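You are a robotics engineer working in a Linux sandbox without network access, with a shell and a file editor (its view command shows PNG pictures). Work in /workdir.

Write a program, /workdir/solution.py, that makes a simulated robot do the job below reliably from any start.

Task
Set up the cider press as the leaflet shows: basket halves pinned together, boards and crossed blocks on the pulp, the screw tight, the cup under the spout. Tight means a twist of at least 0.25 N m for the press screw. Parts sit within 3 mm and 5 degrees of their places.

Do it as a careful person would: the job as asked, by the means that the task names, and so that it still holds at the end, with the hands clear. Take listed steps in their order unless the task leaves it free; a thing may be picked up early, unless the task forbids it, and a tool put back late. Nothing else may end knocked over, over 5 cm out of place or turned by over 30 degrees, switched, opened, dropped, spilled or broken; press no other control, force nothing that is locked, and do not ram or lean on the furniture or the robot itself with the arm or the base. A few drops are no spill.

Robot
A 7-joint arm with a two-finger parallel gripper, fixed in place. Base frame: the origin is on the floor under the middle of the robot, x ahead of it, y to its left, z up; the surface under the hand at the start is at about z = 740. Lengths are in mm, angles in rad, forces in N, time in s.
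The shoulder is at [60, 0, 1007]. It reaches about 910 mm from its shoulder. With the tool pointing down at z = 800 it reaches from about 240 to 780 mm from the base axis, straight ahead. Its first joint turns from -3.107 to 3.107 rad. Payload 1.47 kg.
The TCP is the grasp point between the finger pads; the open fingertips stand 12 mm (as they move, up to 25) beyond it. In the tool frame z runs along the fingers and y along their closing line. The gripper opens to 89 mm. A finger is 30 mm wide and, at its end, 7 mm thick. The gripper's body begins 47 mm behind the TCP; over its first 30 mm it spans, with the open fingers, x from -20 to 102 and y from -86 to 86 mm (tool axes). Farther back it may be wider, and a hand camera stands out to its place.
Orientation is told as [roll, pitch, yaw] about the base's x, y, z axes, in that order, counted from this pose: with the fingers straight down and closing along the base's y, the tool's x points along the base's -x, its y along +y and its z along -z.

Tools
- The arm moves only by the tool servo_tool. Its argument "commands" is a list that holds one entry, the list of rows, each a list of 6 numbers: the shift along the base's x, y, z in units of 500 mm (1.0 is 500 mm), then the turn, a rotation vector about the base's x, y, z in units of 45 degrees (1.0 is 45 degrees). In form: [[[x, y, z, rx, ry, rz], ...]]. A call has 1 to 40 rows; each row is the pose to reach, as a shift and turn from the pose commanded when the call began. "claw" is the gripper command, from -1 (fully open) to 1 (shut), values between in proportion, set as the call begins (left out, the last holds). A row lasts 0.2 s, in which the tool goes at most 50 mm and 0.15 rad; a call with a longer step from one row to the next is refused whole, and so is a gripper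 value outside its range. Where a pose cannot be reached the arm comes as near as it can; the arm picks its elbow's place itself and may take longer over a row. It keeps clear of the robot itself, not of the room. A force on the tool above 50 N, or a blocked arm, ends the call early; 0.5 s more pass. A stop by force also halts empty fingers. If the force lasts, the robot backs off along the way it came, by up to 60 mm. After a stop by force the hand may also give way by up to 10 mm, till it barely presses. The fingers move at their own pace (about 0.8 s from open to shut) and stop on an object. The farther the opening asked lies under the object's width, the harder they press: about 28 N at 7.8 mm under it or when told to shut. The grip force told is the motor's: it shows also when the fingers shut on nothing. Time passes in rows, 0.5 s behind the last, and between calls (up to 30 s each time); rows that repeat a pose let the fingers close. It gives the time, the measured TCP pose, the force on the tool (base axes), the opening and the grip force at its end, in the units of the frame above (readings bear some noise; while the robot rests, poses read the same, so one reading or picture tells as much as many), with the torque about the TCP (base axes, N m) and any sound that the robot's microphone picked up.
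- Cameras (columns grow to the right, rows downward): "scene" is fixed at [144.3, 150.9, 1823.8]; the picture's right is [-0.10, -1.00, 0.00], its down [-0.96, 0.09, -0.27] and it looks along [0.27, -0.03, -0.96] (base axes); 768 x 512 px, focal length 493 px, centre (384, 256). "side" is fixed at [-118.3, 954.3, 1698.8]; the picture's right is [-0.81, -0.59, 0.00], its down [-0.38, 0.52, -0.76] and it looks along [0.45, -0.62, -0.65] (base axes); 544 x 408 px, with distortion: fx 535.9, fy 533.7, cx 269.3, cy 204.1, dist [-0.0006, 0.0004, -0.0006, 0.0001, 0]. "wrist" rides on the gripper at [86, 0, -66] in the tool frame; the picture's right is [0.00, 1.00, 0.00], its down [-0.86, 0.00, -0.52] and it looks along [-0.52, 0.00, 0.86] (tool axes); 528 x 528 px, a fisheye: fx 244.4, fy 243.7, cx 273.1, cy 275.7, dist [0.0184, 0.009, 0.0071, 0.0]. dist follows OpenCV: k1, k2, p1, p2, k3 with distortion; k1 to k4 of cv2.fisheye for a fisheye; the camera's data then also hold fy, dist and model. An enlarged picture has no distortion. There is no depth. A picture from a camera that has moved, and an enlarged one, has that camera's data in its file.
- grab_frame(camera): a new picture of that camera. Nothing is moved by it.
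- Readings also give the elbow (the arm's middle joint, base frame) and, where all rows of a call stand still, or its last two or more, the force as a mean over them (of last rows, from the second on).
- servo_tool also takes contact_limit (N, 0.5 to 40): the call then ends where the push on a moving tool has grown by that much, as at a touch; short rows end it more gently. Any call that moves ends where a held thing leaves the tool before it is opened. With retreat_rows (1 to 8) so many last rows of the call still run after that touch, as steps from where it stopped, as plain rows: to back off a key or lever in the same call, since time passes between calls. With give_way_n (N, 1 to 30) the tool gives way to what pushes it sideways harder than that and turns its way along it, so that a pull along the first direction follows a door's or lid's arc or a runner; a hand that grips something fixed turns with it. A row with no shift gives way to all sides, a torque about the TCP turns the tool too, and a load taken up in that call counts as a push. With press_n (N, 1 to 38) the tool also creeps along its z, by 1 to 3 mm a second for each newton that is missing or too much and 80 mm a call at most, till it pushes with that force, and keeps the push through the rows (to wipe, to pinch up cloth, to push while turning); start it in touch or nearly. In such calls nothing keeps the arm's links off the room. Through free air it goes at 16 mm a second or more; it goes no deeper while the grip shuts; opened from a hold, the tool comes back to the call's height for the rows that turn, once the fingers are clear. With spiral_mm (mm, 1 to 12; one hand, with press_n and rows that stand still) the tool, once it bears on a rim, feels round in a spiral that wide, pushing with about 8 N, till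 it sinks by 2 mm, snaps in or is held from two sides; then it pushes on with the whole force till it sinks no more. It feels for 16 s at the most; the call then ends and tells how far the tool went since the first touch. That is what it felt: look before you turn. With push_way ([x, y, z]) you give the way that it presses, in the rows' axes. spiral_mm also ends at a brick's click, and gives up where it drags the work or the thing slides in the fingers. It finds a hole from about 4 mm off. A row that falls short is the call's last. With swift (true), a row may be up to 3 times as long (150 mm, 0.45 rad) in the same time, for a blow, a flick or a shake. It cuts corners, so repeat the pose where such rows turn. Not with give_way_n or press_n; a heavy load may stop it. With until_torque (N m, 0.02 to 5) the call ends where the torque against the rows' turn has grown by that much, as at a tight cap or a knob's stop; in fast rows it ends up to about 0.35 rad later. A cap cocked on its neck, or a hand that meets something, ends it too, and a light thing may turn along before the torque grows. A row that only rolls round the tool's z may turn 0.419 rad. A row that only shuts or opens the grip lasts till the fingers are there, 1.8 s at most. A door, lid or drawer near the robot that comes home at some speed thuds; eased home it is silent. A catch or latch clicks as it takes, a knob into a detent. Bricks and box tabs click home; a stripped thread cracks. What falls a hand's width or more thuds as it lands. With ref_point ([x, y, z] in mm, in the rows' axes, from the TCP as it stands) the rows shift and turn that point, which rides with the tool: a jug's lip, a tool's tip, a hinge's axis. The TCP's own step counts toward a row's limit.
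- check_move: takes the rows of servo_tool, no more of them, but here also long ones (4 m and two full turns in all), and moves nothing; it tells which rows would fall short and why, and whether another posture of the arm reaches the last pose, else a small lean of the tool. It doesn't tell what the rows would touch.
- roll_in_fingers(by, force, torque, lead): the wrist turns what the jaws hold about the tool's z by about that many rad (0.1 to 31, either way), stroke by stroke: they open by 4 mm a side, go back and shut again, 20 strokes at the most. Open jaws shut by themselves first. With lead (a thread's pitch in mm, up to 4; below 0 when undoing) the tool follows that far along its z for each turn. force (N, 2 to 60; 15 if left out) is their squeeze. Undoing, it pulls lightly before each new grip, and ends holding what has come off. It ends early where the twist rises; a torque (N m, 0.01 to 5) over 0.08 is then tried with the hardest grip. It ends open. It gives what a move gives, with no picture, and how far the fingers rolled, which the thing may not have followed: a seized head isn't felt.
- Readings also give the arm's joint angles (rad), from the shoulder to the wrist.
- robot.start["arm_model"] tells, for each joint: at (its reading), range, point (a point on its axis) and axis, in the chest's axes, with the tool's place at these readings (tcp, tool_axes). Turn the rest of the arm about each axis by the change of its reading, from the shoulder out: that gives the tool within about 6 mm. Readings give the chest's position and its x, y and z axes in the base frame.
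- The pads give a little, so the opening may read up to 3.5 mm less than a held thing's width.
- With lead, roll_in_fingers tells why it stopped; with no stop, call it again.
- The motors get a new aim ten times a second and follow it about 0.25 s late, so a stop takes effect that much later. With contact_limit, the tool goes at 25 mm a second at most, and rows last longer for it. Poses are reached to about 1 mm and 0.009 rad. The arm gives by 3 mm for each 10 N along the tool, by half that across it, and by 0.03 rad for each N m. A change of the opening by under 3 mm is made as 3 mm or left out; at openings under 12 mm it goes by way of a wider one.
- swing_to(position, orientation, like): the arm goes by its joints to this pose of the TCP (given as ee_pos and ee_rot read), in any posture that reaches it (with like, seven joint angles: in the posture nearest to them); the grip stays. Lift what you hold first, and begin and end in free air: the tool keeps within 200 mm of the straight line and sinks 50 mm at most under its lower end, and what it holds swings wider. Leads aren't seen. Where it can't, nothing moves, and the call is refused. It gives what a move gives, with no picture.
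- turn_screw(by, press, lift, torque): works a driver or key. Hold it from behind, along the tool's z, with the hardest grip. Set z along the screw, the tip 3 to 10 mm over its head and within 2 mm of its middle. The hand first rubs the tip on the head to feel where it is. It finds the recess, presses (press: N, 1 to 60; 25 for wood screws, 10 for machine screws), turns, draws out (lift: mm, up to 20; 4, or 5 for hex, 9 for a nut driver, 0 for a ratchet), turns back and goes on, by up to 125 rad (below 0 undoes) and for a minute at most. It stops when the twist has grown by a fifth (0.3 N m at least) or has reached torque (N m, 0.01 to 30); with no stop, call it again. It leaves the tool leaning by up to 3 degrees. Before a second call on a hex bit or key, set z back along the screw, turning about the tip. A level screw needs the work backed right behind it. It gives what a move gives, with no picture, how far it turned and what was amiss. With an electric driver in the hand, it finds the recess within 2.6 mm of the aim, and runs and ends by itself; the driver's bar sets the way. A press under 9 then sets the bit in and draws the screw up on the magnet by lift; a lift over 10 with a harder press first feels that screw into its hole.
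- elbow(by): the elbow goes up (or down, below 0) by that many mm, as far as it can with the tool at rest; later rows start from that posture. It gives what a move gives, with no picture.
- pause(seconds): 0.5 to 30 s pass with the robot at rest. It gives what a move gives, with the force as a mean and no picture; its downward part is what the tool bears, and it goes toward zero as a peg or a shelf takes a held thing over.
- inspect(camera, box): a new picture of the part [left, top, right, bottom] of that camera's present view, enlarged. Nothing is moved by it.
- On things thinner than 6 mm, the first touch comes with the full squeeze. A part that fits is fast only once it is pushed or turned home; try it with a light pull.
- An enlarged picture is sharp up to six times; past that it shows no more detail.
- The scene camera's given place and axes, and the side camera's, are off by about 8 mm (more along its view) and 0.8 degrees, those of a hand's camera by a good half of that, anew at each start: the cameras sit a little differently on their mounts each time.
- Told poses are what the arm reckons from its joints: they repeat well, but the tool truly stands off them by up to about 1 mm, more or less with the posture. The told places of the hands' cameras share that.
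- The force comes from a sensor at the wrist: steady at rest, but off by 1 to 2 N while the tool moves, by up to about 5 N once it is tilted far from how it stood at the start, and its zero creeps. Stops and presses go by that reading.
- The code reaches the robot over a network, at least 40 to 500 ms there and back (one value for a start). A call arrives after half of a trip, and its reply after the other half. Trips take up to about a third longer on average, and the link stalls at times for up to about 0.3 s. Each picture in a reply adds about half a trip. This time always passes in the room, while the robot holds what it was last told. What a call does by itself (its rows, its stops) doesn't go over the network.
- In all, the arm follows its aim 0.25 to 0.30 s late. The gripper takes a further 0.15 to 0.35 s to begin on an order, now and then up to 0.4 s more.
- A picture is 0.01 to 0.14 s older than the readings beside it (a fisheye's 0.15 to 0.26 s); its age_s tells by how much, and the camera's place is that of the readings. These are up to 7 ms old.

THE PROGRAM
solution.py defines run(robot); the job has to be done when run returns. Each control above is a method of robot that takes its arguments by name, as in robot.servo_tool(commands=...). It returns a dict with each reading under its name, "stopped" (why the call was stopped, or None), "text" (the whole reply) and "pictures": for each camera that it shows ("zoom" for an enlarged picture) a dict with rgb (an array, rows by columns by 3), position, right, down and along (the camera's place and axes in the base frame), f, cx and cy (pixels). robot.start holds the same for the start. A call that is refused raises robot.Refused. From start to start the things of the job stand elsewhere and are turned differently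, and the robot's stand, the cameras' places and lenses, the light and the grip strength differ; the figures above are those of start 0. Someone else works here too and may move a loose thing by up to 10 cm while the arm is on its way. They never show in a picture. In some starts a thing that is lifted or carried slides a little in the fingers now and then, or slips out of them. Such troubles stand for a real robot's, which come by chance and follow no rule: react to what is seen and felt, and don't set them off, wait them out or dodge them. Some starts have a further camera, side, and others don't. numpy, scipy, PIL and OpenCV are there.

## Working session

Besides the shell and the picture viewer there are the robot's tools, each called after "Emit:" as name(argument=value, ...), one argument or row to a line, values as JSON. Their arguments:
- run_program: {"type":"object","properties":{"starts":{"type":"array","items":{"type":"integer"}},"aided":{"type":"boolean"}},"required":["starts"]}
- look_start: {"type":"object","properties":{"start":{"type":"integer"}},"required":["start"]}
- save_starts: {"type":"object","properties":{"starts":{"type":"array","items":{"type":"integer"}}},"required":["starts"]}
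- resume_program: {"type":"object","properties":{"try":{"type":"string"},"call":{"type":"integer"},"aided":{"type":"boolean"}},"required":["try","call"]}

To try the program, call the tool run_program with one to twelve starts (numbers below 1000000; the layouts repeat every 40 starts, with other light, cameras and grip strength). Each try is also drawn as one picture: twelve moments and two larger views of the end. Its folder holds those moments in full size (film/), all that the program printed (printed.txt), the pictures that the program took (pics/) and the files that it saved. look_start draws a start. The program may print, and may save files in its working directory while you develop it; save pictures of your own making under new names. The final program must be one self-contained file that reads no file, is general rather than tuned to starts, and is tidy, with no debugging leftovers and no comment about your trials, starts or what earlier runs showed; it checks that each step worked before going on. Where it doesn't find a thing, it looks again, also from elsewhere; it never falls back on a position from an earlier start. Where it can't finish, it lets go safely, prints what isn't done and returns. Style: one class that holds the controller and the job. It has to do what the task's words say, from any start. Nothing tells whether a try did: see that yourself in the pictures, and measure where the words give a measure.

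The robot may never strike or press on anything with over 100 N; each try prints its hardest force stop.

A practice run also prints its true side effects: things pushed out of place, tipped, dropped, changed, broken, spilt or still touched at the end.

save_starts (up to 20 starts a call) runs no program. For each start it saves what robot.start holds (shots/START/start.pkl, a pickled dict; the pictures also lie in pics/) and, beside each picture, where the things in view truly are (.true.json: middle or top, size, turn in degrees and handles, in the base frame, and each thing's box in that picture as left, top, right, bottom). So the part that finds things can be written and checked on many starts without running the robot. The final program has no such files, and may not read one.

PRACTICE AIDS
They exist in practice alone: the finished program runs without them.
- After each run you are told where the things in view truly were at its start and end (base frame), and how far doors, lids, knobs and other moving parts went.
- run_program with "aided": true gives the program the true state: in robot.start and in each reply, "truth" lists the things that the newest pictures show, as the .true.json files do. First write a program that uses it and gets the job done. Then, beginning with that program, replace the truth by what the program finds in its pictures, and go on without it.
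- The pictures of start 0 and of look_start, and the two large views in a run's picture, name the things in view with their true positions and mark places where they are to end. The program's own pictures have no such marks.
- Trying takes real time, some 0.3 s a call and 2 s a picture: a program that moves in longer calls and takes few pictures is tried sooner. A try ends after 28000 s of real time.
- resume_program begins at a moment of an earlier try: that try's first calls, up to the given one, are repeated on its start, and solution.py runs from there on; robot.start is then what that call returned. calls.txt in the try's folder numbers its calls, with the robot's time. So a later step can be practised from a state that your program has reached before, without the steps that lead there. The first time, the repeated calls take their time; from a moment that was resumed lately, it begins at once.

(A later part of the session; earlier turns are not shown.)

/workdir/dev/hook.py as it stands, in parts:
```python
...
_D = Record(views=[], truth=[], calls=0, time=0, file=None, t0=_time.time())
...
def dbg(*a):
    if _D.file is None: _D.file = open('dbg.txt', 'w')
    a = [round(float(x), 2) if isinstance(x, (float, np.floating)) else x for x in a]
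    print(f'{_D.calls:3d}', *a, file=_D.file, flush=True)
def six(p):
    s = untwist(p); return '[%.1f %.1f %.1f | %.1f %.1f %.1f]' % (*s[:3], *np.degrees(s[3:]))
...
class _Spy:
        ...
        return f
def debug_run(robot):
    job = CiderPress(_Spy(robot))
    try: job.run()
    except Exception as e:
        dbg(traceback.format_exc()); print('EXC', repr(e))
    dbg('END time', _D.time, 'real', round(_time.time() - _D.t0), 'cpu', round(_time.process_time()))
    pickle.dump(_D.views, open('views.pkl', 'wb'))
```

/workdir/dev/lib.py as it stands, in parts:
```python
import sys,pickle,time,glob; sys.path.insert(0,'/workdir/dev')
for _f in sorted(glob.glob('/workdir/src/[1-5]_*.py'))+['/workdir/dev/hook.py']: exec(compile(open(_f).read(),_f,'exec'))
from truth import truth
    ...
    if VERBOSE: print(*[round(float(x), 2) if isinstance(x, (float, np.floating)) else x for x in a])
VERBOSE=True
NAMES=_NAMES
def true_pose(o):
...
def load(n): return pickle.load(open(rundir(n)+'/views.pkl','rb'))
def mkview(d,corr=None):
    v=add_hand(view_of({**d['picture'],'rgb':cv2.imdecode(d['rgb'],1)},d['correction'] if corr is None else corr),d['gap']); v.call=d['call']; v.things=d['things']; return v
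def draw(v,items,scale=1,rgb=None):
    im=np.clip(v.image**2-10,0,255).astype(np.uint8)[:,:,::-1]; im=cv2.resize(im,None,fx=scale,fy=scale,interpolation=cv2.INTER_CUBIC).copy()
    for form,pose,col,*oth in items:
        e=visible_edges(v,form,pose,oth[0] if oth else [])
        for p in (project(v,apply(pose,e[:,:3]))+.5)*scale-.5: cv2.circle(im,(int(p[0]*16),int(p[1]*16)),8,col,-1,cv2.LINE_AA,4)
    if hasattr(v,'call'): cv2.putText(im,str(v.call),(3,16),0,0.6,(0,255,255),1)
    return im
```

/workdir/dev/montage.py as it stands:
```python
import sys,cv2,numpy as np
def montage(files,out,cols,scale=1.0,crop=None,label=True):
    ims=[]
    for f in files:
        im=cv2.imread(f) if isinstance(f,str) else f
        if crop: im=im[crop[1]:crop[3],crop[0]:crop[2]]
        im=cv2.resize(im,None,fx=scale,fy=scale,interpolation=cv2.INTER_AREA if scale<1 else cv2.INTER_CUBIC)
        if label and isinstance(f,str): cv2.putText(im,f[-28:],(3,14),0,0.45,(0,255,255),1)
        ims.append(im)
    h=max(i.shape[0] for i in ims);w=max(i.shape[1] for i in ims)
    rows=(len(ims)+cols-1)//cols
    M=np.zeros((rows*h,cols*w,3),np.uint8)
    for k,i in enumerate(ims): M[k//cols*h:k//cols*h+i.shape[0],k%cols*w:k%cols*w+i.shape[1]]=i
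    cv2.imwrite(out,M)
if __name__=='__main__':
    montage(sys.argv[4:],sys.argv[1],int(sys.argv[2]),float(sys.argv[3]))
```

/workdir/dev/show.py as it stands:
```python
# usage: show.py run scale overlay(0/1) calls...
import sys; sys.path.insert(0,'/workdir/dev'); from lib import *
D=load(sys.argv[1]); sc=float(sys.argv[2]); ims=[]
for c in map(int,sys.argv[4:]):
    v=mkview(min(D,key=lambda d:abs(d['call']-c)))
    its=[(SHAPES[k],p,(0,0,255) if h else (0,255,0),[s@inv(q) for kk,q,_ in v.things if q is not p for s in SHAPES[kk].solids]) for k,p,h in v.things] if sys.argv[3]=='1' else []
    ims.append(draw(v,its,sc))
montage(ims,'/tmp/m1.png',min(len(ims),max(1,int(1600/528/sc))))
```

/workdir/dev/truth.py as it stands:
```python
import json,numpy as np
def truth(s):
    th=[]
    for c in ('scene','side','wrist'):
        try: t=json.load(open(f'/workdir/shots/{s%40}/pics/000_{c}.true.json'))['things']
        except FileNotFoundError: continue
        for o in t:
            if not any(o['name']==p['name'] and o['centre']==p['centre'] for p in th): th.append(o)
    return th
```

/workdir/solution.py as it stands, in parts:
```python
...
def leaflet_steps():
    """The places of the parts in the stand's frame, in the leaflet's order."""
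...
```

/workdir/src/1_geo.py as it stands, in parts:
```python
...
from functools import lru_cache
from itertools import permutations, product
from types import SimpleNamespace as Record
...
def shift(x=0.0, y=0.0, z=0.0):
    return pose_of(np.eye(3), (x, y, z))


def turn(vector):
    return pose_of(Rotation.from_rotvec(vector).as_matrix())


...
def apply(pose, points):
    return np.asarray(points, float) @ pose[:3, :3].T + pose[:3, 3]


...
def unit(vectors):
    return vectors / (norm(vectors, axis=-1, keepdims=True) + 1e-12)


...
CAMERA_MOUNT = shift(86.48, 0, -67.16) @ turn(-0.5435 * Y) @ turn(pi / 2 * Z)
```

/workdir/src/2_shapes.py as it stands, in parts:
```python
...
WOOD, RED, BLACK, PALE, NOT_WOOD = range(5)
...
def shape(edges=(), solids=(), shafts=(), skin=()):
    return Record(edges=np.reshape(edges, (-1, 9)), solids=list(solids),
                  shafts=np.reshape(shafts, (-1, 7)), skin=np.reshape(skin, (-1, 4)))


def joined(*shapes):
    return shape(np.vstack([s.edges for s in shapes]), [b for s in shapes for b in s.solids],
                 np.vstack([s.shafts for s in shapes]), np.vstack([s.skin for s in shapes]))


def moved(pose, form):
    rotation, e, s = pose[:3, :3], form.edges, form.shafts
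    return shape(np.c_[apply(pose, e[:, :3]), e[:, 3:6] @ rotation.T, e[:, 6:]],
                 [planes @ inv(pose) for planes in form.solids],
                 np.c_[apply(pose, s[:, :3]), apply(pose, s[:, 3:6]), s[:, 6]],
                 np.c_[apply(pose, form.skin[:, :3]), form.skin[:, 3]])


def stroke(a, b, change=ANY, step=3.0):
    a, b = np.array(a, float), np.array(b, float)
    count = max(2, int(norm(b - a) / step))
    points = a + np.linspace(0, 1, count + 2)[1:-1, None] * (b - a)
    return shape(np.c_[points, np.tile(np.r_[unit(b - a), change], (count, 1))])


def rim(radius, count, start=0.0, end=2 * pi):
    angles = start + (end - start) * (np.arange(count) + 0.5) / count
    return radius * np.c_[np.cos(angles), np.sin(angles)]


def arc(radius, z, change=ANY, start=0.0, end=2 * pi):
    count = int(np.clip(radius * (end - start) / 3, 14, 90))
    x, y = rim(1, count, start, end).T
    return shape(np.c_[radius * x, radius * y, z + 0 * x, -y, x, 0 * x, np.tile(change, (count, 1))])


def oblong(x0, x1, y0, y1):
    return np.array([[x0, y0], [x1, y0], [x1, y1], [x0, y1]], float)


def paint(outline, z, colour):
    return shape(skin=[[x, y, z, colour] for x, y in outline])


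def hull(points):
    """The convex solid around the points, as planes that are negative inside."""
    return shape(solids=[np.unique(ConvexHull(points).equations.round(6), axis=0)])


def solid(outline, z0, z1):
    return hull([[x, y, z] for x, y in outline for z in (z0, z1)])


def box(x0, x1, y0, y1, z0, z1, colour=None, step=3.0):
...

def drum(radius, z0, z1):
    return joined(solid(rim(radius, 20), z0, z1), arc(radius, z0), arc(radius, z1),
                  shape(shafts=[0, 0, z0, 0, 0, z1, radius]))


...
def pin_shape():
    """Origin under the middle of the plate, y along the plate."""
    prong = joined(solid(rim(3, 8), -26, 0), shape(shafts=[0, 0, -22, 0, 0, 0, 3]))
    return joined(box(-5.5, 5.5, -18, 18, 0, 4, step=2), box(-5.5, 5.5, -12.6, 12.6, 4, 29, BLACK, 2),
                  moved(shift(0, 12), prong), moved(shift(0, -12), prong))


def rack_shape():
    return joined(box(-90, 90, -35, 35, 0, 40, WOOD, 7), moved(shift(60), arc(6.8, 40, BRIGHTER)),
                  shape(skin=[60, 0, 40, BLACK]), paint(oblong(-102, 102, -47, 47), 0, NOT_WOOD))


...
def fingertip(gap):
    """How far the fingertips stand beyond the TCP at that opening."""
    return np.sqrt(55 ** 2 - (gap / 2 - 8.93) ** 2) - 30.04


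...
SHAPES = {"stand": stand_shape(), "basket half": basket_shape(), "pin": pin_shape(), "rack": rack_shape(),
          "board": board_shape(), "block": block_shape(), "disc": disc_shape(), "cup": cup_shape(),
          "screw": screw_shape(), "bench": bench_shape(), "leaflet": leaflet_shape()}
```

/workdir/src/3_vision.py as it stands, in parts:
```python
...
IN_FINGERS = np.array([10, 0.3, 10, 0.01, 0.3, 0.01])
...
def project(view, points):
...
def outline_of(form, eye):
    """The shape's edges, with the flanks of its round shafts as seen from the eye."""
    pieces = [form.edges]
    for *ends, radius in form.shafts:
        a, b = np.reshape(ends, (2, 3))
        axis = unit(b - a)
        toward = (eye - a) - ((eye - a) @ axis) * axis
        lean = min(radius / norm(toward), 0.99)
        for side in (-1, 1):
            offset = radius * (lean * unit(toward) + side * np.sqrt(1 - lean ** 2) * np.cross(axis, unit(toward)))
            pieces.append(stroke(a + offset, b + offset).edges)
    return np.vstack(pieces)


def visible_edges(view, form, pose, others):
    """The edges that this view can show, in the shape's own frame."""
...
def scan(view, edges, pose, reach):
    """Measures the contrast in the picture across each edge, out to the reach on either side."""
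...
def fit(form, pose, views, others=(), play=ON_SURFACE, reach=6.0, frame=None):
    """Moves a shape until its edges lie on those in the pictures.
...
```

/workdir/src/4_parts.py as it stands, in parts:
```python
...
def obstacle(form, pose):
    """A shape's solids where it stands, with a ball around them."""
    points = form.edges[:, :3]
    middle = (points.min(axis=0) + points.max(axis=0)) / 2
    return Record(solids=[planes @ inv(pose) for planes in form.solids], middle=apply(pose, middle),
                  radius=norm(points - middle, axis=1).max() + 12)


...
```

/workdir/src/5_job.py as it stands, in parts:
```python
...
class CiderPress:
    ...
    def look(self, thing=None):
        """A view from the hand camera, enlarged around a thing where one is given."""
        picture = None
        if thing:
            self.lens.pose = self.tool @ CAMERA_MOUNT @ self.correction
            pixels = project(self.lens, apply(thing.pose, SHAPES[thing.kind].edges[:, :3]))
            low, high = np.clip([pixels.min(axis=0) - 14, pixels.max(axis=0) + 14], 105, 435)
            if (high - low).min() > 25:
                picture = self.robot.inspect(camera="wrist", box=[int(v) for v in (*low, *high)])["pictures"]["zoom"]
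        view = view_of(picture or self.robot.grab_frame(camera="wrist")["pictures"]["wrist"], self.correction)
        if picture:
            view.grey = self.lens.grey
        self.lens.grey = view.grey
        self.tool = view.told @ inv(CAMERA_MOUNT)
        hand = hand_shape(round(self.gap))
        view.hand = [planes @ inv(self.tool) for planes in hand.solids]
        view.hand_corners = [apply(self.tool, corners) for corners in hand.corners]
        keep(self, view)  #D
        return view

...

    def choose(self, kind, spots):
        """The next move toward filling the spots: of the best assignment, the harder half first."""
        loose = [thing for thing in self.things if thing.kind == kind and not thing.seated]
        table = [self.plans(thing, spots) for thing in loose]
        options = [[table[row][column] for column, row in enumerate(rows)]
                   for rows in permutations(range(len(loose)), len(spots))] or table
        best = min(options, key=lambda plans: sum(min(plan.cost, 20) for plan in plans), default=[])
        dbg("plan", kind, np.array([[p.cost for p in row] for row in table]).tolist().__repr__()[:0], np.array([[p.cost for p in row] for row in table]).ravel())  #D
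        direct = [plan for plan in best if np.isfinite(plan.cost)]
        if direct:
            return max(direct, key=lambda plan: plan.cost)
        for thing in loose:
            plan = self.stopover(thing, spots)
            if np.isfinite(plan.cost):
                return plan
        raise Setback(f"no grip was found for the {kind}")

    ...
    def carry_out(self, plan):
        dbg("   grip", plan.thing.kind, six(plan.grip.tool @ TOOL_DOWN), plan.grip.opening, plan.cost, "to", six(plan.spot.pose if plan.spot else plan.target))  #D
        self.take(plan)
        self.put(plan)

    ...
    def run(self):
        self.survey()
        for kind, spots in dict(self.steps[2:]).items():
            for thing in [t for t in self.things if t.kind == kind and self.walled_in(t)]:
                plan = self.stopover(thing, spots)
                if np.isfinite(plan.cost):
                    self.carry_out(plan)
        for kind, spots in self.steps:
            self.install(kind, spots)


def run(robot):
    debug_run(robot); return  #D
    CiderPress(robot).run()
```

Emit:
run_program(
  starts=[0],
  aided=true,
)

```text
start 0: the program ran to its end; ended at 168 s after 73 calls; force stops 0; side effects: none; picture: runs/011_start0/film.png
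truly, at the start (base frame, mm): press stand middle [441.0, 106.0, 824.0], turned -90.0 degrees; basket half middle [553.0, 370.0, 795.0], turned -90.0 degrees; pressing board middle [441.0, 405.0, 753.0], turned -133.0 degrees; basket half middle [679.0, -233.0, 795.0], turned -64.0 degrees; pressing board middle [516.0, -227.0, 753.0], turned 152.0 degrees; pressing block middle [259.0, 143.0, 750.0], turned -165.0 degrees; pressing block middle [305.0, 283.0, 750.0], turned -133.0 degrees; pressing block middle [321.0, 364.0, 750.0], turned -67.0 degrees; pressing block middle [274.0, 458.0, 750.0], turned -12.0 degrees; thrust disc middle [436.0, -90.0, 749.0], turned -27.0 degrees; locking pin middle [296.0, -62.0, 782.0], turned -86.0 degrees; locking pin middle [300.0, -117.0, 782.0], turned -86.0 degrees; juice cup middle [403.0, 288.0, 766.0], turned -169.0 degrees; press screw middle [315.0, -277.0, 758.0], turned 84.0 degrees; pin rack middle [301.0, -127.0, 760.0], turned -86.0 degrees
truly, at the end (base frame, mm): press stand middle [441.0, 106.0, 824.0], turned -90.0 degrees; basket half middle [509.0, 105.0, 879.0], turned -90.0 degrees; pressing board middle [441.0, 405.0, 753.0], turned -133.0 degrees; basket half middle [432.0, 106.0, 879.0], turned 90.0 degrees; pressing board middle [516.0, -227.0, 753.0], turned 152.0 degrees; pressing block middle [259.0, 143.0, 750.0], turned -165.0 degrees; pressing block middle [305.0, 283.0, 750.0], turned -133.0 degrees; pressing block middle [321.0, 364.0, 750.0], turned -67.0 degrees; pressing block middle [274.0, 458.0, 750.0], turned -12.0 degrees; thrust disc middle [436.0, -90.0, 749.0], turned -27.0 degrees; locking pin middle [296.0, -62.0, 782.0], turned -86.0 degrees; locking pin middle [300.0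, -117.0, 782.0], turned -86.0 degrees; juice cup middle [403.0, 288.0, 766.0], turned -169.0 degrees; press screw middle [315.0, -277.0, 758.0], turned 84.0 degrees; pin rack middle [301.0, -127.0, 760.0], turned -86.0 degrees
EXC Setback('the pin is not where it was')
```

```bash
cd /workdir && python3 - <<'EOF1'
s=open('dev/hook.py').read()
s=s[:s.index('def debug_run')]+'''_STATES = {}
def checkpoint(job):
    d = {k: v for k, v in job.__dict__.items() if k not in ('robot', 'lens')}
    d['lens'] = Record(**{k: v for k, v in job.lens.__dict__.items() if k not in ('image', 'tones', 'blurred')})
    _STATES[_D.calls] = pickle.dumps((d, _D.truth)); dbg('CHECKPOINT')
_RESUME = None
def debug_run(robot):
    try:
        if _RESUME:
            import base64, zlib
            job = CiderPress.__new__(CiderPress); job.robot = _Spy(robot); d, _D.truth = pickle.loads(zlib.decompress(base64.b64decode(_RESUME[1])))
            job.__dict__.update(d); _D.calls = _RESUME[0]
            for (k, old), (_, new) in zip(job.steps, leaflet_steps()):
                for a, b in zip(old, new):
                    if a.thing is None: a.pose = b.pose
            exec(_RESUME[2])
        else:
            job = CiderPress(_Spy(robot)); job.run()
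    except Exception as e:
        dbg(traceback.format_exc()); print('EXC', repr(e))
    dbg('END time', _D.time, 'real', round(_time.time() - _D.t0), 'cpu', round(_time.process_time()))
    pickle.dump(_D.views, open('views.pkl', 'wb')); pickle.dump(_STATES, open('states.pkl', 'wb'))
'''
open('dev/hook.py','w').write(s)
s=open('src/5_job.py').read()
s=s.replace('''    def choose(self, kind, spots):
        """The next move toward filling the spots: of the best assignment, the harder half first."""
''','''    def choose(self, kind, spots):
        """The next move toward filling the spots: of the best assignment, the harder half first."""
        checkpoint(self)  #D
''')
s=s.replace('''                    self.carry_out(plan)
        for kind, spots in self.steps:
''','''                    self.carry_out(plan)
        self.assemble()

    def assemble(self):
        for kind, spots in self.steps:
''')
open('src/5_job.py','w').write(s)
s=open('dev/lib.py').read()
s=s.replace("VERBOSE=True","VERBOSE=True\ndef checkpoint(job): pass")
open('dev/lib.py','w').write(s)
EOF1
cat > dev/embed.py <<'EOF2'
import sys,glob,pickle,base64,zlib
S=pickle.load(open(glob.glob(f'runs/{int(sys.argv[1]):03d}_*')[0]+'/states.pkl','rb')); c=int(sys.argv[2])
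open('solution.py','a').write('_RESUME = %r\n'%((c,base64.b64encode(zlib.compress(S[c])).decode(),sys.argv[3]),))
EOF2
cat > dev/build.sh <<'EOF3'
#!/bin/bash
# build.sh            -> clean final;  build.sh dbg [RUN CALL [code]] -> with hook (resuming from that checkpoint)
cd /workdir
if [ "$1" = dbg ]; then cat src/[1-5]_*.py dev/hook.py > solution.py; else cat src/[1-5]_*.py | grep -v '#D$' > solution.py; fi
if [ -n "$2" ]; then python3 dev/embed.py "$2" "$3" "${4:-job.assemble()}"; fi
python3 -c "import ast;ast.parse(open('solution.py').read())" && wc -l solution.py
EOF3
dev/build.sh dbg; grep -c checkpoint solution.py
```

```text
1288 solution.py
2
```

Emit:
run_program(
  starts=[0],
  aided=true,
)

```text
start 0: the program ran to its end; ended at 189 s after 84 calls; force stops 0; side effects: press pin0 is still touched; picture: runs/012_start0/film.png
truly, at the start (base frame, mm): press stand middle [441.0, 106.0, 824.0], turned -90.0 degrees; basket half middle [553.0, 370.0, 795.0], turned -90.0 degrees; pressing board middle [441.0, 405.0, 753.0], turned -133.0 degrees; basket half middle [679.0, -233.0, 795.0], turned -64.0 degrees; pressing board middle [516.0, -227.0, 753.0], turned 152.0 degrees; pressing block middle [259.0, 143.0, 750.0], turned -165.0 degrees; pressing block middle [305.0, 283.0, 750.0], turned -133.0 degrees; pressing block middle [321.0, 364.0, 750.0], turned -67.0 degrees; pressing block middle [274.0, 458.0, 750.0], turned -12.0 degrees; thrust disc middle [436.0, -90.0, 749.0], turned -27.0 degrees; locking pin middle [296.0, -62.0, 782.0], turned -86.0 degrees; locking pin middle [300.0, -117.0, 782.0], turned -86.0 degrees; juice cup middle [403.0, 288.0, 766.0], turned -169.0 degrees; press screw middle [315.0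, -277.0, 758.0], turned 84.0 degrees; pin rack middle [301.0, -127.0, 760.0], turned -86.0 degrees
truly, at the end (base frame, mm): press stand middle [441.0, 106.0, 824.0], turned -90.0 degrees; basket half middle [509.0, 105.0, 879.0], turned -90.0 degrees; pressing board middle [441.0, 405.0, 753.0], turned -133.0 degrees; basket half middle [433.0, 107.0, 879.0], turned 89.0 degrees; pressing board middle [516.0, -227.0, 753.0], turned 152.0 degrees; pressing block middle [259.0, 143.0, 750.0], turned -165.0 degrees; pressing block middle [305.0, 283.0, 750.0], turned -133.0 degrees; pressing block middle [321.0, 364.0, 750.0], turned -67.0 degrees; pressing block middle [274.0, 458.0, 750.0], turned -12.0 degrees; thrust disc middle [436.0, -90.0, 749.0], turned -27.0 degrees; locking pin middle [476.0, 23.0, 929.0], turned -92.0 degrees; locking pin middle [300.0, -117.0, 782.0], turned -86.0 degrees; juice cup middle [403.0, 288.0, 766.0], turned -169.0 degrees; press screw middle [315.0, -277.0, 758.0], turned 84.0 degrees; pin rack middle [301.0, -127.0, 760.0], turned -86.0 degrees; leaflet middle [715.0, 287.0, 873.0], turned -93.0 degrees
EXC Setback('the pin did not go down into its place')
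```

```bash
cd /workdir && cut -c1-200 runs/012_*/dbg.txt | tail -n +14
```

```text
 19 CHECKPOINT
 19 plan basket half  [0.76 0.76 0.74 0.74]
 19    grip basket half [66.7 -0.0 108.9 | 0.0 -0.0 90.0] 24 0.76 to [0.0 0.0 84.0 | 0.0 0.0 0.0]
 24    track basket half 0.8 0.75 415 [0.3 -0.5 0.0 | 0.0 0.0 -0.3]
 26    track basket half 0.75 0.67 390 [-0.4 -0.2 0.0 | 0.0 0.0 -0.1]
 28    track basket half 0.74 0.7 355 [-0.2 -0.2 -0.0 | 0.0 0.0 0.1]
 29    gap 13.2 [ 0.5 -0.2  0.3]
 30    track basket half 0.72 0.71 341 [-0.3 0.6 -0.0 | 0.0 0.0 -0.6]
 30    bias [-0.0 0.0 -0.2 | 0.1 0.1 -0.0] E(-0.5 -0.6 0.0) z0.0
 33    held 0.78 0.91 341 [0.2 0.0 -0.3 | 0.0 -0.3 0.1] 13.2
 34    press 0.93 275 [0.9 -0.6 0.0 | 0.0 -0.0 -0.1]
 36    held 0.74 0.95 341 [0.1 0.0 -0.1 | 0.0 -0.2 0.0] 13.2
 37    press 0.82 298 [-0.6 0.2 -0.0 | 0.0 -0.0 0.1]
 39    short 0.2 [-0.3  0.7  2.3]
 42    press 0.92 311 [0.3 -0.1 -0.0 | 0.0 -0.0 0.0]
 43    track basket half 0.77 0.87 327 [-1.0 -0.3 -0.0 | 0.0 0.0 0.2]
 43    seated [-1.0 -0.3 -0.0 | 0.0 0.0 0.2] E(-1.3 -1.1 -0.0) z84.0
 43 CHECKPOINT
 43 plan basket half  [0.74]
 43    grip basket half [66.7 -0.0 108.9 | 0.0 -0.0 90.0] 24 0.74 to [0.0 0.0 84.0 | 0.0 0.0 180.0]
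 46    track basket half 0.87 0.83 407 [1.7 0.5 -0.0 | -0.0 -0.0 -0.1]
 48    track basket half 0.78 0.7 389 [-0.1 0.4 -0.0 | 0.0 -0.0 -0.0]
 50    track basket half 0.77 0.73 353 [-0.0 -0.2 0.0 | 0.0 -0.0 -0.0]
 51    gap 13.2 [0.  0.2 0.7]
 52    track basket half 0.75 0.73 343 [-0.3 -0.0 -0.0 | 0.0 0.0 -0.1]
 52    bias [-0.0 0.1 -0.1 | 0.1 0.1 -0.0] E(0.2 -0.6 0.0) z0.0
 55    held 0.78 0.75 343 [-0.0 -0.0 -0.1 | -0.1 -0.1 -0.0] 13.2
 56    press 0.69 428 [-1.0 1.0 0.0 | 0.0 0.0 -0.1]
 58    held 0.72 0.88 343 [0.1 -0.0 0.0 | 0.1 -0.0 0.1] 13.2
 59    press 0.69 448 [-0.4 -0.4 0.0 | 0.0 0.0 0.3]
 61    short 0.2 [-0.5 -0.6  2.4]
 64    press 0.71 472 [0.2 0.0 0.0 | 0.0 0.0 -0.2]
 65    track basket half 0.77 0.79 338 [-0.3 -0.1 -0.0 | 0.0 0.0 0.3]
 65    seated [-0.3 -0.1 -0.0 | 0.0 0.0 0.3] E(-0.5 -0.4 0.0) z84.0
 65 CHECKPOINT
 65 plan pin  [1.19 1.19 1.22 1.22]
 65    grip pin [0.0 3.8 42.6 | -7.9 -7.9 -89.8] 22 1.22 to [0.0 83.0 182.0 | 0.0 0.0 90.0]
 69    track pin 0.84 0.98 127 [-0.4 0.7 -0.0 | 0.0 0.0 1.8]
 71    track pin 0.91 0.96 131 [1.0 -0.9 0.0 | 0.0 -0.0 2.2]
 73    track pin 0.96 1.0 111 [0.4 -0.0 0.0 | 0.0 -0.0 2.6]
 74    gap 12.0 [-0.4 -0.1  0.2]
 75    track pin 0.95 1.0 133 [0.1 -0.1 0.0 | 0.0 -0.0 -0.6]
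 75    bias [1.1 0.1 1.2 | 0.1 -5.0 -0.2] E(-2.3 -1.3 0.0) z40.0
 78    held 0.9 1.0 140 [3.3 -0.1 2.0 | -0.2 -9.3 0.2] 12.0
 79    press 0.71 946 [0.6 -0.5 0.0 | 0.0 -0.0 0.0]
 81    held 0.91 1.0 139 [5.6 0.1 -2.9 | 0.1 -7.6 0.1] 12.0
 82    press 0.74 880 [-0.1 0.2 0.0 | -0.0 -0.0 0.0]
 84    stop stopped in row 14: the force on the tool changed b of 18 [2.4 -0.5 -9.0 | -0.1 0.1 -0.2] [-0.5  0.   0.8]
 84    short 8.2 [-0.5  0.   0.8]
 84 Traceback (most recent call last):
  File "solution.py", line 1284, in debug_run
    job = CiderPress(_Spy(robot)); job.run()
                                   ~~~~~~~^^
  File "solution.py", line 1225, in run
    self.assemble()
    ~~~~~~~~~~~~~^^
  File "solution.py", line 1229, in assemble
    self.install(kind, spots)
    ~~~~~~~~~~~~^^^^^^^^^^^^^
  File "solution.py", line 1216, in install
    self.carry_out(self.choose(kind, free))
    ~~~~~~~~~~~~~~^^^^^^^^^^^^^^^^^^^^^^^^^
  File "solution.py", line 1212, in carry_out
    self.put(plan)
    ~~~~~~~~^^^^^^
  File "solution.py", line 1194, in put
    raise Setback(f"the {thing.kind} did not go down into its place")
<run_path>.Setback: the pin did not go down into its place

 84 END time 188.5 real 136 cpu 36
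```

```bash
cd /workdir && python3 dev/show.py 12 1 1 71 73 75 78 79 81 && cp /tmp/m1.png /tmp/m2.png && python3 dev/show.py 12 1 0 71 73 75 78 79 81
```

```text
(no output)
```

View /tmp/m2.png

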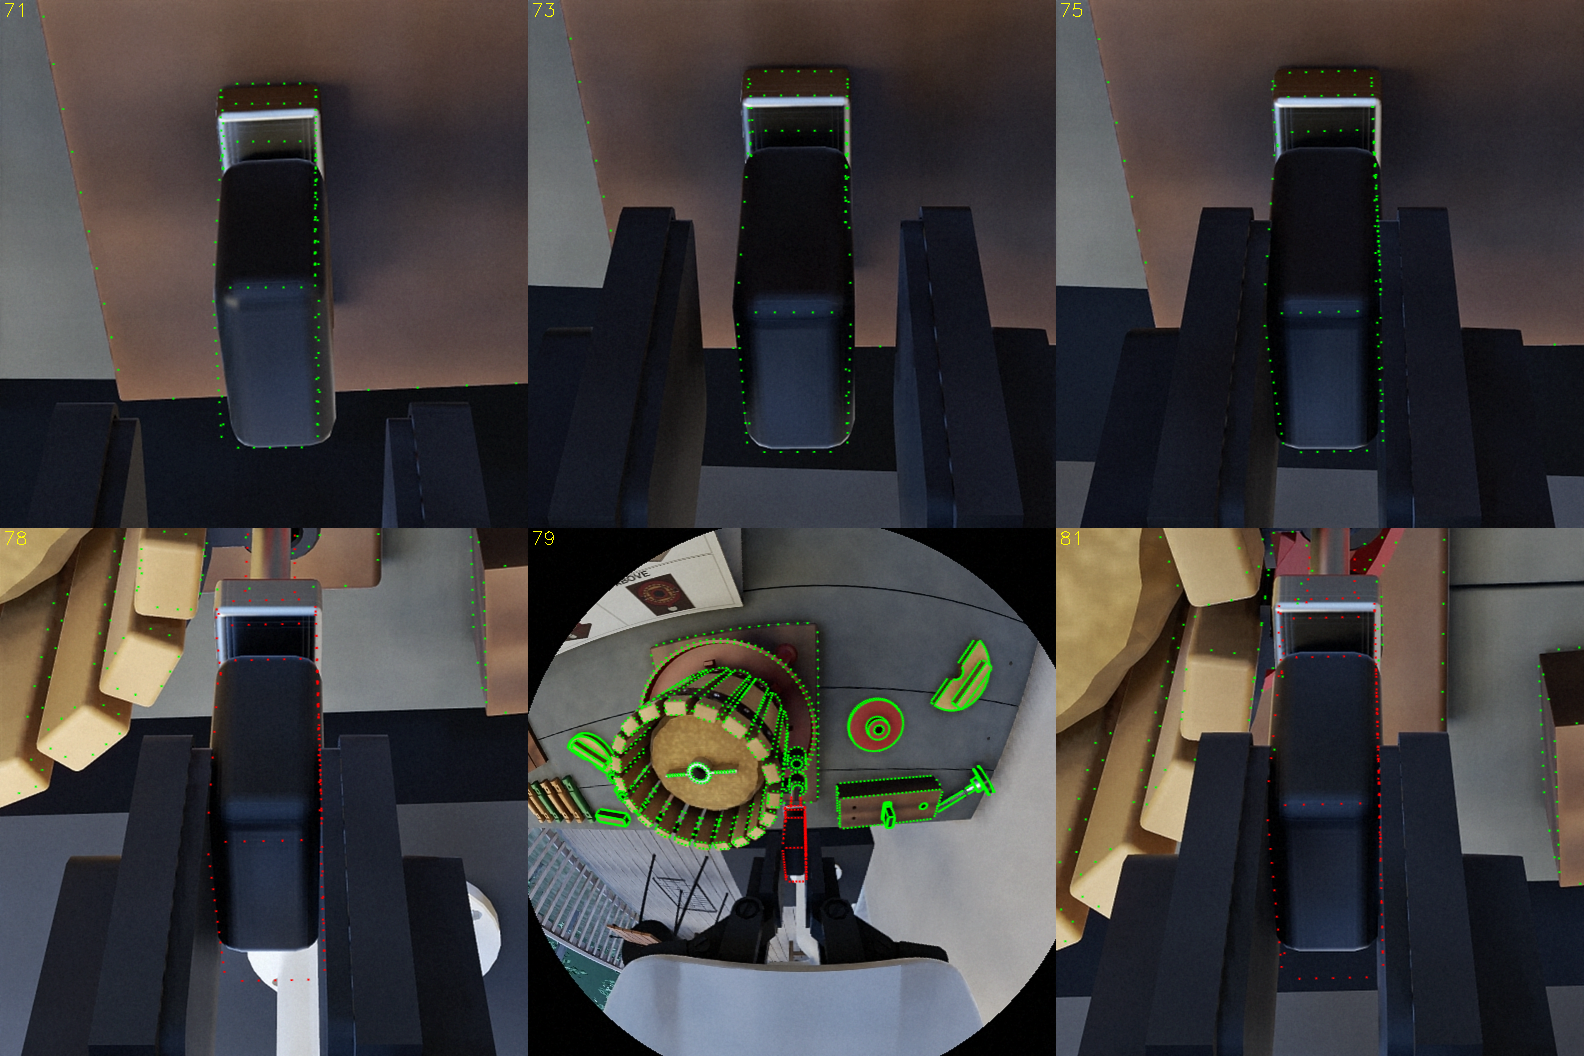

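```bash
cd /workdir && dev/build.sh dbg 12 65 "
pin=[t for t in job.things if t.kind=='pin'][0]
for yaw,sl,d in ((pi/2,0.0,170),(pi/2,0.9,150),(pi,1.0,150),(pi/2+.7,1.0,150),(-pi/2,1.0,170),(pi,0.5,150)):
    try:
        job.travel(job.vantage(apply(pin.pose,[0,0,15]),yaw,sl,d)); job.look(pin)
    except Setback as e: dbg(e)
"
```

```text
1289 solution.py
```

Emit:
resume_program(
  try="012_start0",
  call=65,
)

```text
start 0: the program ran to its end; ended at 191 s after 16 calls; force stops 0; side effects: none; picture: runs/013_start0/film.png
truly, at the start (base frame, mm): press stand middle [441.0, 106.0, 824.0], turned -90.0 degrees; basket half middle [553.0, 370.0, 795.0], turned -90.0 degrees; pressing board middle [441.0, 405.0, 753.0], turned -133.0 degrees; basket half middle [679.0, -233.0, 795.0], turned -64.0 degrees; pressing board middle [516.0, -227.0, 753.0], turned 152.0 degrees; pressing block middle [259.0, 143.0, 750.0], turned -165.0 degrees; pressing block middle [305.0, 283.0, 750.0], turned -133.0 degrees; pressing block middle [321.0, 364.0, 750.0], turned -67.0 degrees; pressing block middle [274.0, 458.0, 750.0], turned -12.0 degrees; thrust disc middle [436.0, -90.0, 749.0], turned -27.0 degrees; locking pin middle [296.0, -62.0, 782.0], turned -86.0 degrees; locking pin middle [300.0, -117.0, 782.0], turned -86.0 degrees; juice cup middle [403.0, 288.0, 766.0], turned -169.0 degrees; press screw middle [315.0, -277.0, 758.0], turned 84.0 degrees; pin rack middle [301.0, -127.0, 760.0], turned -86.0 degrees
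truly, at the end (base frame, mm): press stand middle [441.0, 106.0, 824.0], turned -90.0 degrees; basket half middle [509.0, 105.0, 879.0], turned -90.0 degrees; pressing board middle [441.0, 405.0, 753.0], turned -133.0 degrees; basket half middle [433.0, 107.0, 879.0], turned 90.0 degrees; pressing board middle [516.0, -227.0, 753.0], turned 152.0 degrees; pressing block middle [259.0, 143.0, 750.0], turned -165.0 degrees; pressing block middle [305.0, 283.0, 750.0], turned -133.0 degrees; pressing block middle [321.0, 364.0, 750.0], turned -67.0 degrees; pressing block middle [274.0, 458.0, 750.0], turned -12.0 degrees; thrust disc middle [436.0, -90.0, 749.0], turned -27.0 degrees; locking pin middle [296.0, -62.0, 782.0], turned -86.0 degrees; locking pin middle [300.0, -117.0, 782.0], turned -86.0 degrees; juice cup middle [403.0, 288.0, 766.0], turned -169.0 degrees; press screw middle [315.0, -277.0, 758.0], turned 84.0 degrees; pin rack middle [301.0, -127.0, 760.0], turned -86.0 degrees
```

```bash
cd /workdir && cut -c1-200 runs/013_*/dbg.txt; python3 -c "
import sys; sys.path.insert(0,'dev'); from lib import *
print(*[d['call'] for d in load(13)])" > /tmp/c; cat /tmp/c; python3 dev/show.py 13 1 1 $(cat /tmp/c)
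```

```text
 70    joints [ 0.72 -0.17 -0.78  0.02 -0.53 -0.08  0.41]
 72    joints [ 1.08 -0.08 -1.07  0.   -0.12  0.01  0.11]
 74    joints [ 1.06 -0.18 -1.06  0.01 -0.3  -0.05  0.26]
 81 END time 190.7 real 85 cpu 1
69 71 73 75 79 81
```

View /tmp/m1.png

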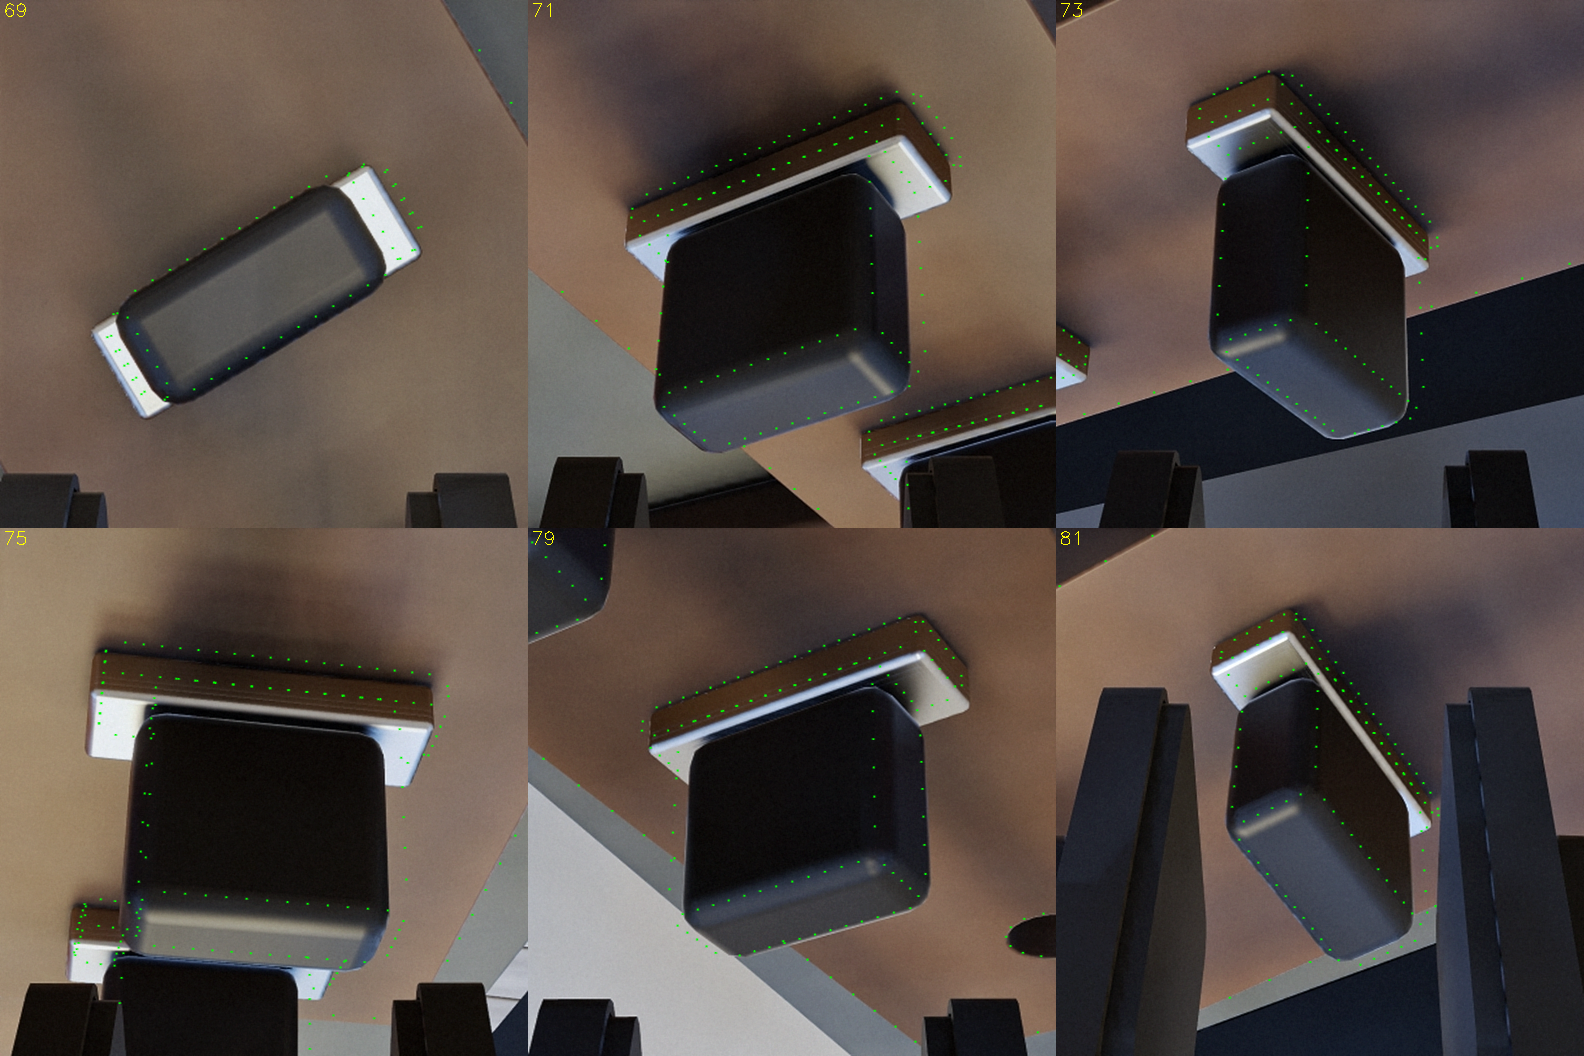

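```bash
cd /workdir && python3 - <<'EOF1'
s=open('src/2_shapes.py').read()
s=s.replace('''def drum(radius, z0, z1):''','''def rounded(x0, x1, y0, y1, z0, z1, radius):
    """A box with rounded edges, which show only where they form its outline."""
    corners = np.array(list(product(*[(a + radius, b - radius) for a, b in ((x0, x1), (y0, y1), (z0, z1))])))
    shafts = [[*a, *b, radius] for a, b in combinations(corners, 2) if np.sum(a != b) == 1]
    directions = unit(np.array(list(product((-1, 0, 1), repeat=3))))
    return joined(hull(np.vstack([corner + radius * directions for corner in corners])), shape(shafts=shafts))


def drum(radius, z0, z1):''')
open('src/2_shapes.py','w').write(s)
s=open('src/1_geo.py').read()
s=s.replace("import permutations, product","import combinations, permutations, product")
open('src/1_geo.py','w').write(s)
EOF1
cat > dev/pfit.py <<'EOF2'
# parametric fit: build(params)->(shape,pose); views; maximises the contrast on the edges
import sys; sys.path.insert(0,'/workdir/dev'); from lib import *
from scipy.optimize import minimize
def score(build,p,views,w,others=()):
    form,pose=build(p); tot=[]
    for v in views:
        e=visible_edges(v,form,pose,list(others))
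        if len(e)<3: continue
        s=scan(v,e,pose,2.5*w); c=s.contrast/(s.contrast+.4); g=np.exp(-(s.offsets/w)**2); g/=g.sum()
        tot.append(c@g-0.6*c.mean(axis=1))
    return np.hstack(tot).mean()
def pfit(build,p0,views,ws=(0.9,0.45,0.25),others=()):
    k=list(p0); x=np.array([p0[a] for a in k],float); f=lambda x,w:-score(build,Record(**dict(zip(k,x))),views,w,others)
    for w in ws:
        best=f(x,w)
        for it in range(4):
            for i in range(len(x)):
                for d in (w*.7/(1+it),-w*.7/(1+it)):
                    for _ in range(4):
                        y=x.copy(); y[i]+=d; fy=f(y,w)
                        if fy<best: x,best=y,fy
                        else: break
        print(w,round(best,3),{a:round(float(b),2) for a,b in zip(k,x)},flush=True)
    return Record(**dict(zip(k,x)))
EOF2
cat > /tmp/a.py <<'EOF3'
import sys; sys.path.insert(0,'/workdir/dev'); from pfit import *
V=[mkview(d) for d in load(13)]; P=[p for k,p,h in V[0].things if k=='pin'][0]
def build(p):
    return joined(box(-p.w,p.w,-p.l,p.l,0,p.t,step=2),rounded(-p.gw,p.gw,-p.gl,p.gl,p.g0,p.g1,p.r)), P@shift(p.x,p.y,p.z)@turn(p.a/20*Z)
p=pfit(build,dict(x=0,y=0,z=1,a=0,w=6,l=18,t=4,gw=6,gl=13,g0=4,g1=30,r=2.5),V)
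f,q=build(p); print(six(q)); montage([draw(v,[(f,q,(0,255,0))]) for v in V],'/tmp/m1.png',3)
EOF3
time python3 /tmp/a.py
```

```text
0.9 -0.321 {'x': -0.47, 'y': 1.31, 'z': 1.26, 'a': 0.32, 'w': 5.68, 'l': 17.68, 't': 5.31, 'gw': 5.69, 'gl': 12.69, 'g0': 4.68, 'g1': 29.42, 'r': 2.5}
0.45 -0.365 {'x': -0.63, 'y': 1.31, 'z': 1.1, 'a': 0.21, 'w': 5.84, 'l': 17.68, 't': 5.15, 'gw': 5.74, 'gl': 12.69, 'g0': 4.84, 'g1': 29.53, 'r': 2.5}
0.25 -0.362 {'x': -0.57, 'y': 1.39, 'z': 0.93, 'a': 0.09, 'w': 5.78, 'l': 17.73, 't': 5.15, 'gw': 5.83, 'gl': 12.77, 'g0': 5.0, 'g1': 29.59, 'r': 2.59}
[299.5 -117.6 780.9 | -0.0 0.0 -85.5]
real	0m7.284s
user	0m7.152s
sys	0m0.146s
```

View /tmp/m1.png

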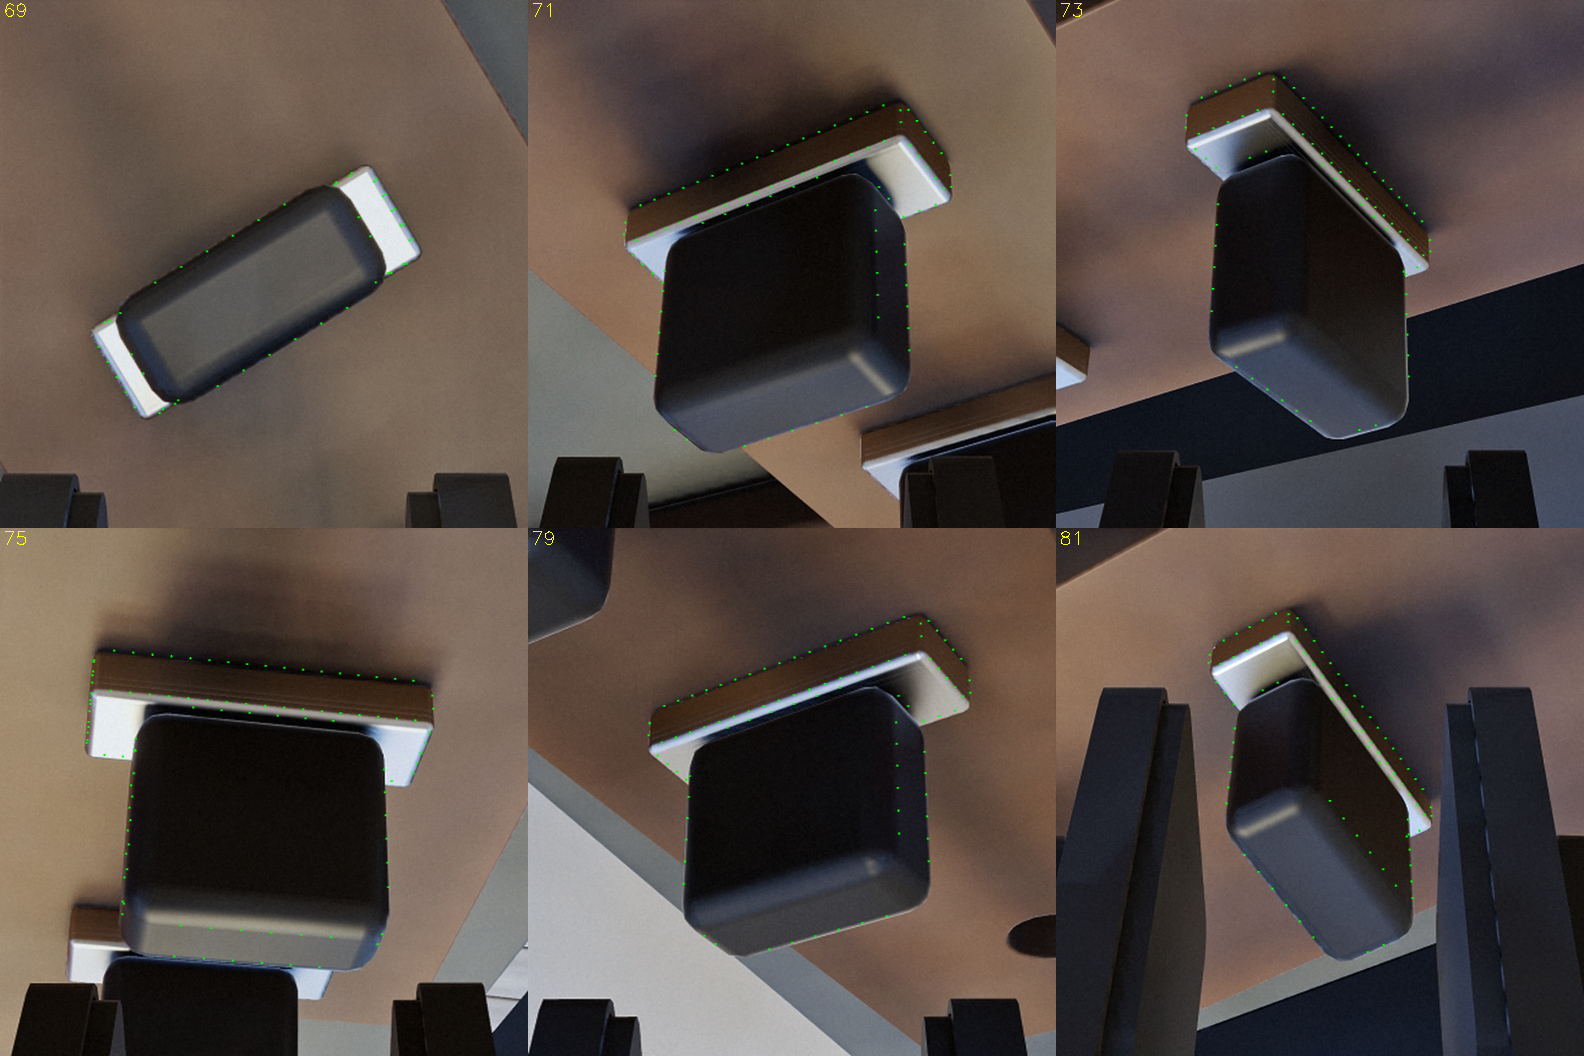

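```bash
cd /workdir && python3 - <<'EOF1'
s=open('src/2_shapes.py').read()
a=s.index("    prong = joined(solid(rim(3, 8)"); b=s.index("def rack_shape")
s=s[:a]+'''    prong = joined(solid(rim(3, 8), -26, 0), shape(shafts=[0, 0, -22, 0, 0, 0, 3]), arc(2, -26))
    return joined(box(-5.8, 5.8, -17.7, 17.7, 0.5, 5.8, step=2), rounded(-5.9, 5.9, -12.8, 12.8, 5.7, 30.2, 2.6),
                  *[paint(oblong(-3, 3, -9, 9), z, BLACK) for z in (30.2,)],
                  moved(shift(0, 12), prong), moved(shift(0, -12), prong))


'''+s[b:]
s=s.replace("*[paint(oblong(-3, 3, -9, 9), z, BLACK) for z in (30.2,)],","paint(oblong(-3, 3, -9, 9), 30.2, BLACK),")
s=s.replace('''                  shafts=np.reshape(shafts, (-1, 7)), skin=np.reshape(skin, (-1, 4)))
''','''                  shafts=np.reshape(shafts, (-1, 7)), skin=np.reshape(skin, (-1, 4)))


def points_of(form):
    return np.vstack([form.edges[:, :3], form.shafts[:, :6].reshape(-1, 3)])
''')
open('src/2_shapes.py','w').write(s)
s=open('src/3_vision.py').read()
s=s.replace("stroke(a + offset, b + offset).edges","stroke(a + offset, b + offset, step=min(3, norm(b - a) / 8)).edges")
open('src/3_vision.py','w').write(s)
s=open('src/4_parts.py').read()
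s=s.replace("points = form.edges[:, :3]","points = points_of(form)")
open('src/4_parts.py','w').write(s)
s=open('src/5_job.py').read()
s=s.replace("pixels = project(self.lens, apply(thing.pose, SHAPES[thing.kind].edges[:, :3]))","pixels = project(self.lens, apply(thing.pose, points_of(SHAPES[thing.kind])))")
open('src/5_job.py','w').write(s)
EOF1
cat > /tmp/a.py <<'EOF3'
import sys; sys.path.insert(0,'/workdir/dev'); from lib import *
D={d['call']:d for d in load(12)}; F=SHAPES['pin']; ims=[]
rack=[s@inv(p) for k,p,h in D[75]['things'] if k=='rack' for s in SHAPES[k].solids]
P=min([p for k,p,h in D[75]['things'] if k=='pin'],key=lambda p:abs(p[1,3]+62))
for c in (69,71,73,75):
    v=mkview(D[c]); f=fit(F,P,[v],rack,reach=4); print(c,six(f.pose),round(f.edges,2),f.count)
    if c>69: ims.append(draw(v,[(F,f.pose,(0,255,0),rack)]))
H=inv(v.told@inv(CAMERA_MOUNT))@f.pose
for c in (75,78,79,81,82):
    v=mkview(D[c]); T=v.told@inv(CAMERA_MOUNT); f=fit(F,T@H,[v],(),IN_FINGERS,4,T@shift(z=fingertip(12)-10)); print(c,six(inv(T@H)@f.pose),round(f.edges,2),f.count)
    if c in (75,78,81): ims.append(draw(v,[(F,f.pose,(0,255,0))]))
montage(ims,'/tmp/m1.png',3)
EOF3
python3 /tmp/a.py
```

```text
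69 [294.9 -61.5 780.0 | -0.0 0.0 -89.1] 0.92 121
71 [294.7 -62.5 780.0 | -0.0 0.0 -86.9] 1.0 122
73 [294.5 -63.0 780.0 | -0.0 0.0 -84.7] 0.99 122
75 [294.4 -63.0 780.0 | -0.0 0.0 -86.7] 1.0 103
75 [0.0 0.8 0.1 | 2.3 -0.1 -0.0] 0.86 118
78 [-0.1 0.2 -3.7 | 2.3 0.0 0.0] 0.9 104
79 [-0.2 -1.5 -5.1 | -0.7 0.3 0.1] 0.85 122
81 [-0.2 0.8 -3.0 | 2.5 0.2 0.1] 0.98 103
82 [-0.3 2.5 -2.0 | 3.3 0.4 0.3] 0.87 122
```

```bash
cd /workdir && cat >> /tmp/a.py <<'EOF3'
ims=[]
for c in (75,78,81):
    v=mkview(D[c]); T=v.told@inv(CAMERA_MOUNT); f=fit(F,T@H,[v],(),IN_FINGERS,4,T@shift(z=fingertip(12)-10))
    ims.append(draw(v,[(F,f.pose,(0,255,0)),(F,T@H,(0,0,255))])); print(v.focal,v.centre)
montage(ims,'/tmp/m1.png',3)
EOF3
python3 /tmp/a.py | tail -3
```

```text
[1169.8 1169.8] [302.3  66.1]
[1171.1 1171.1] [299.7  66.2]
[1181.8 1181.8] [302.7  62. ]
```

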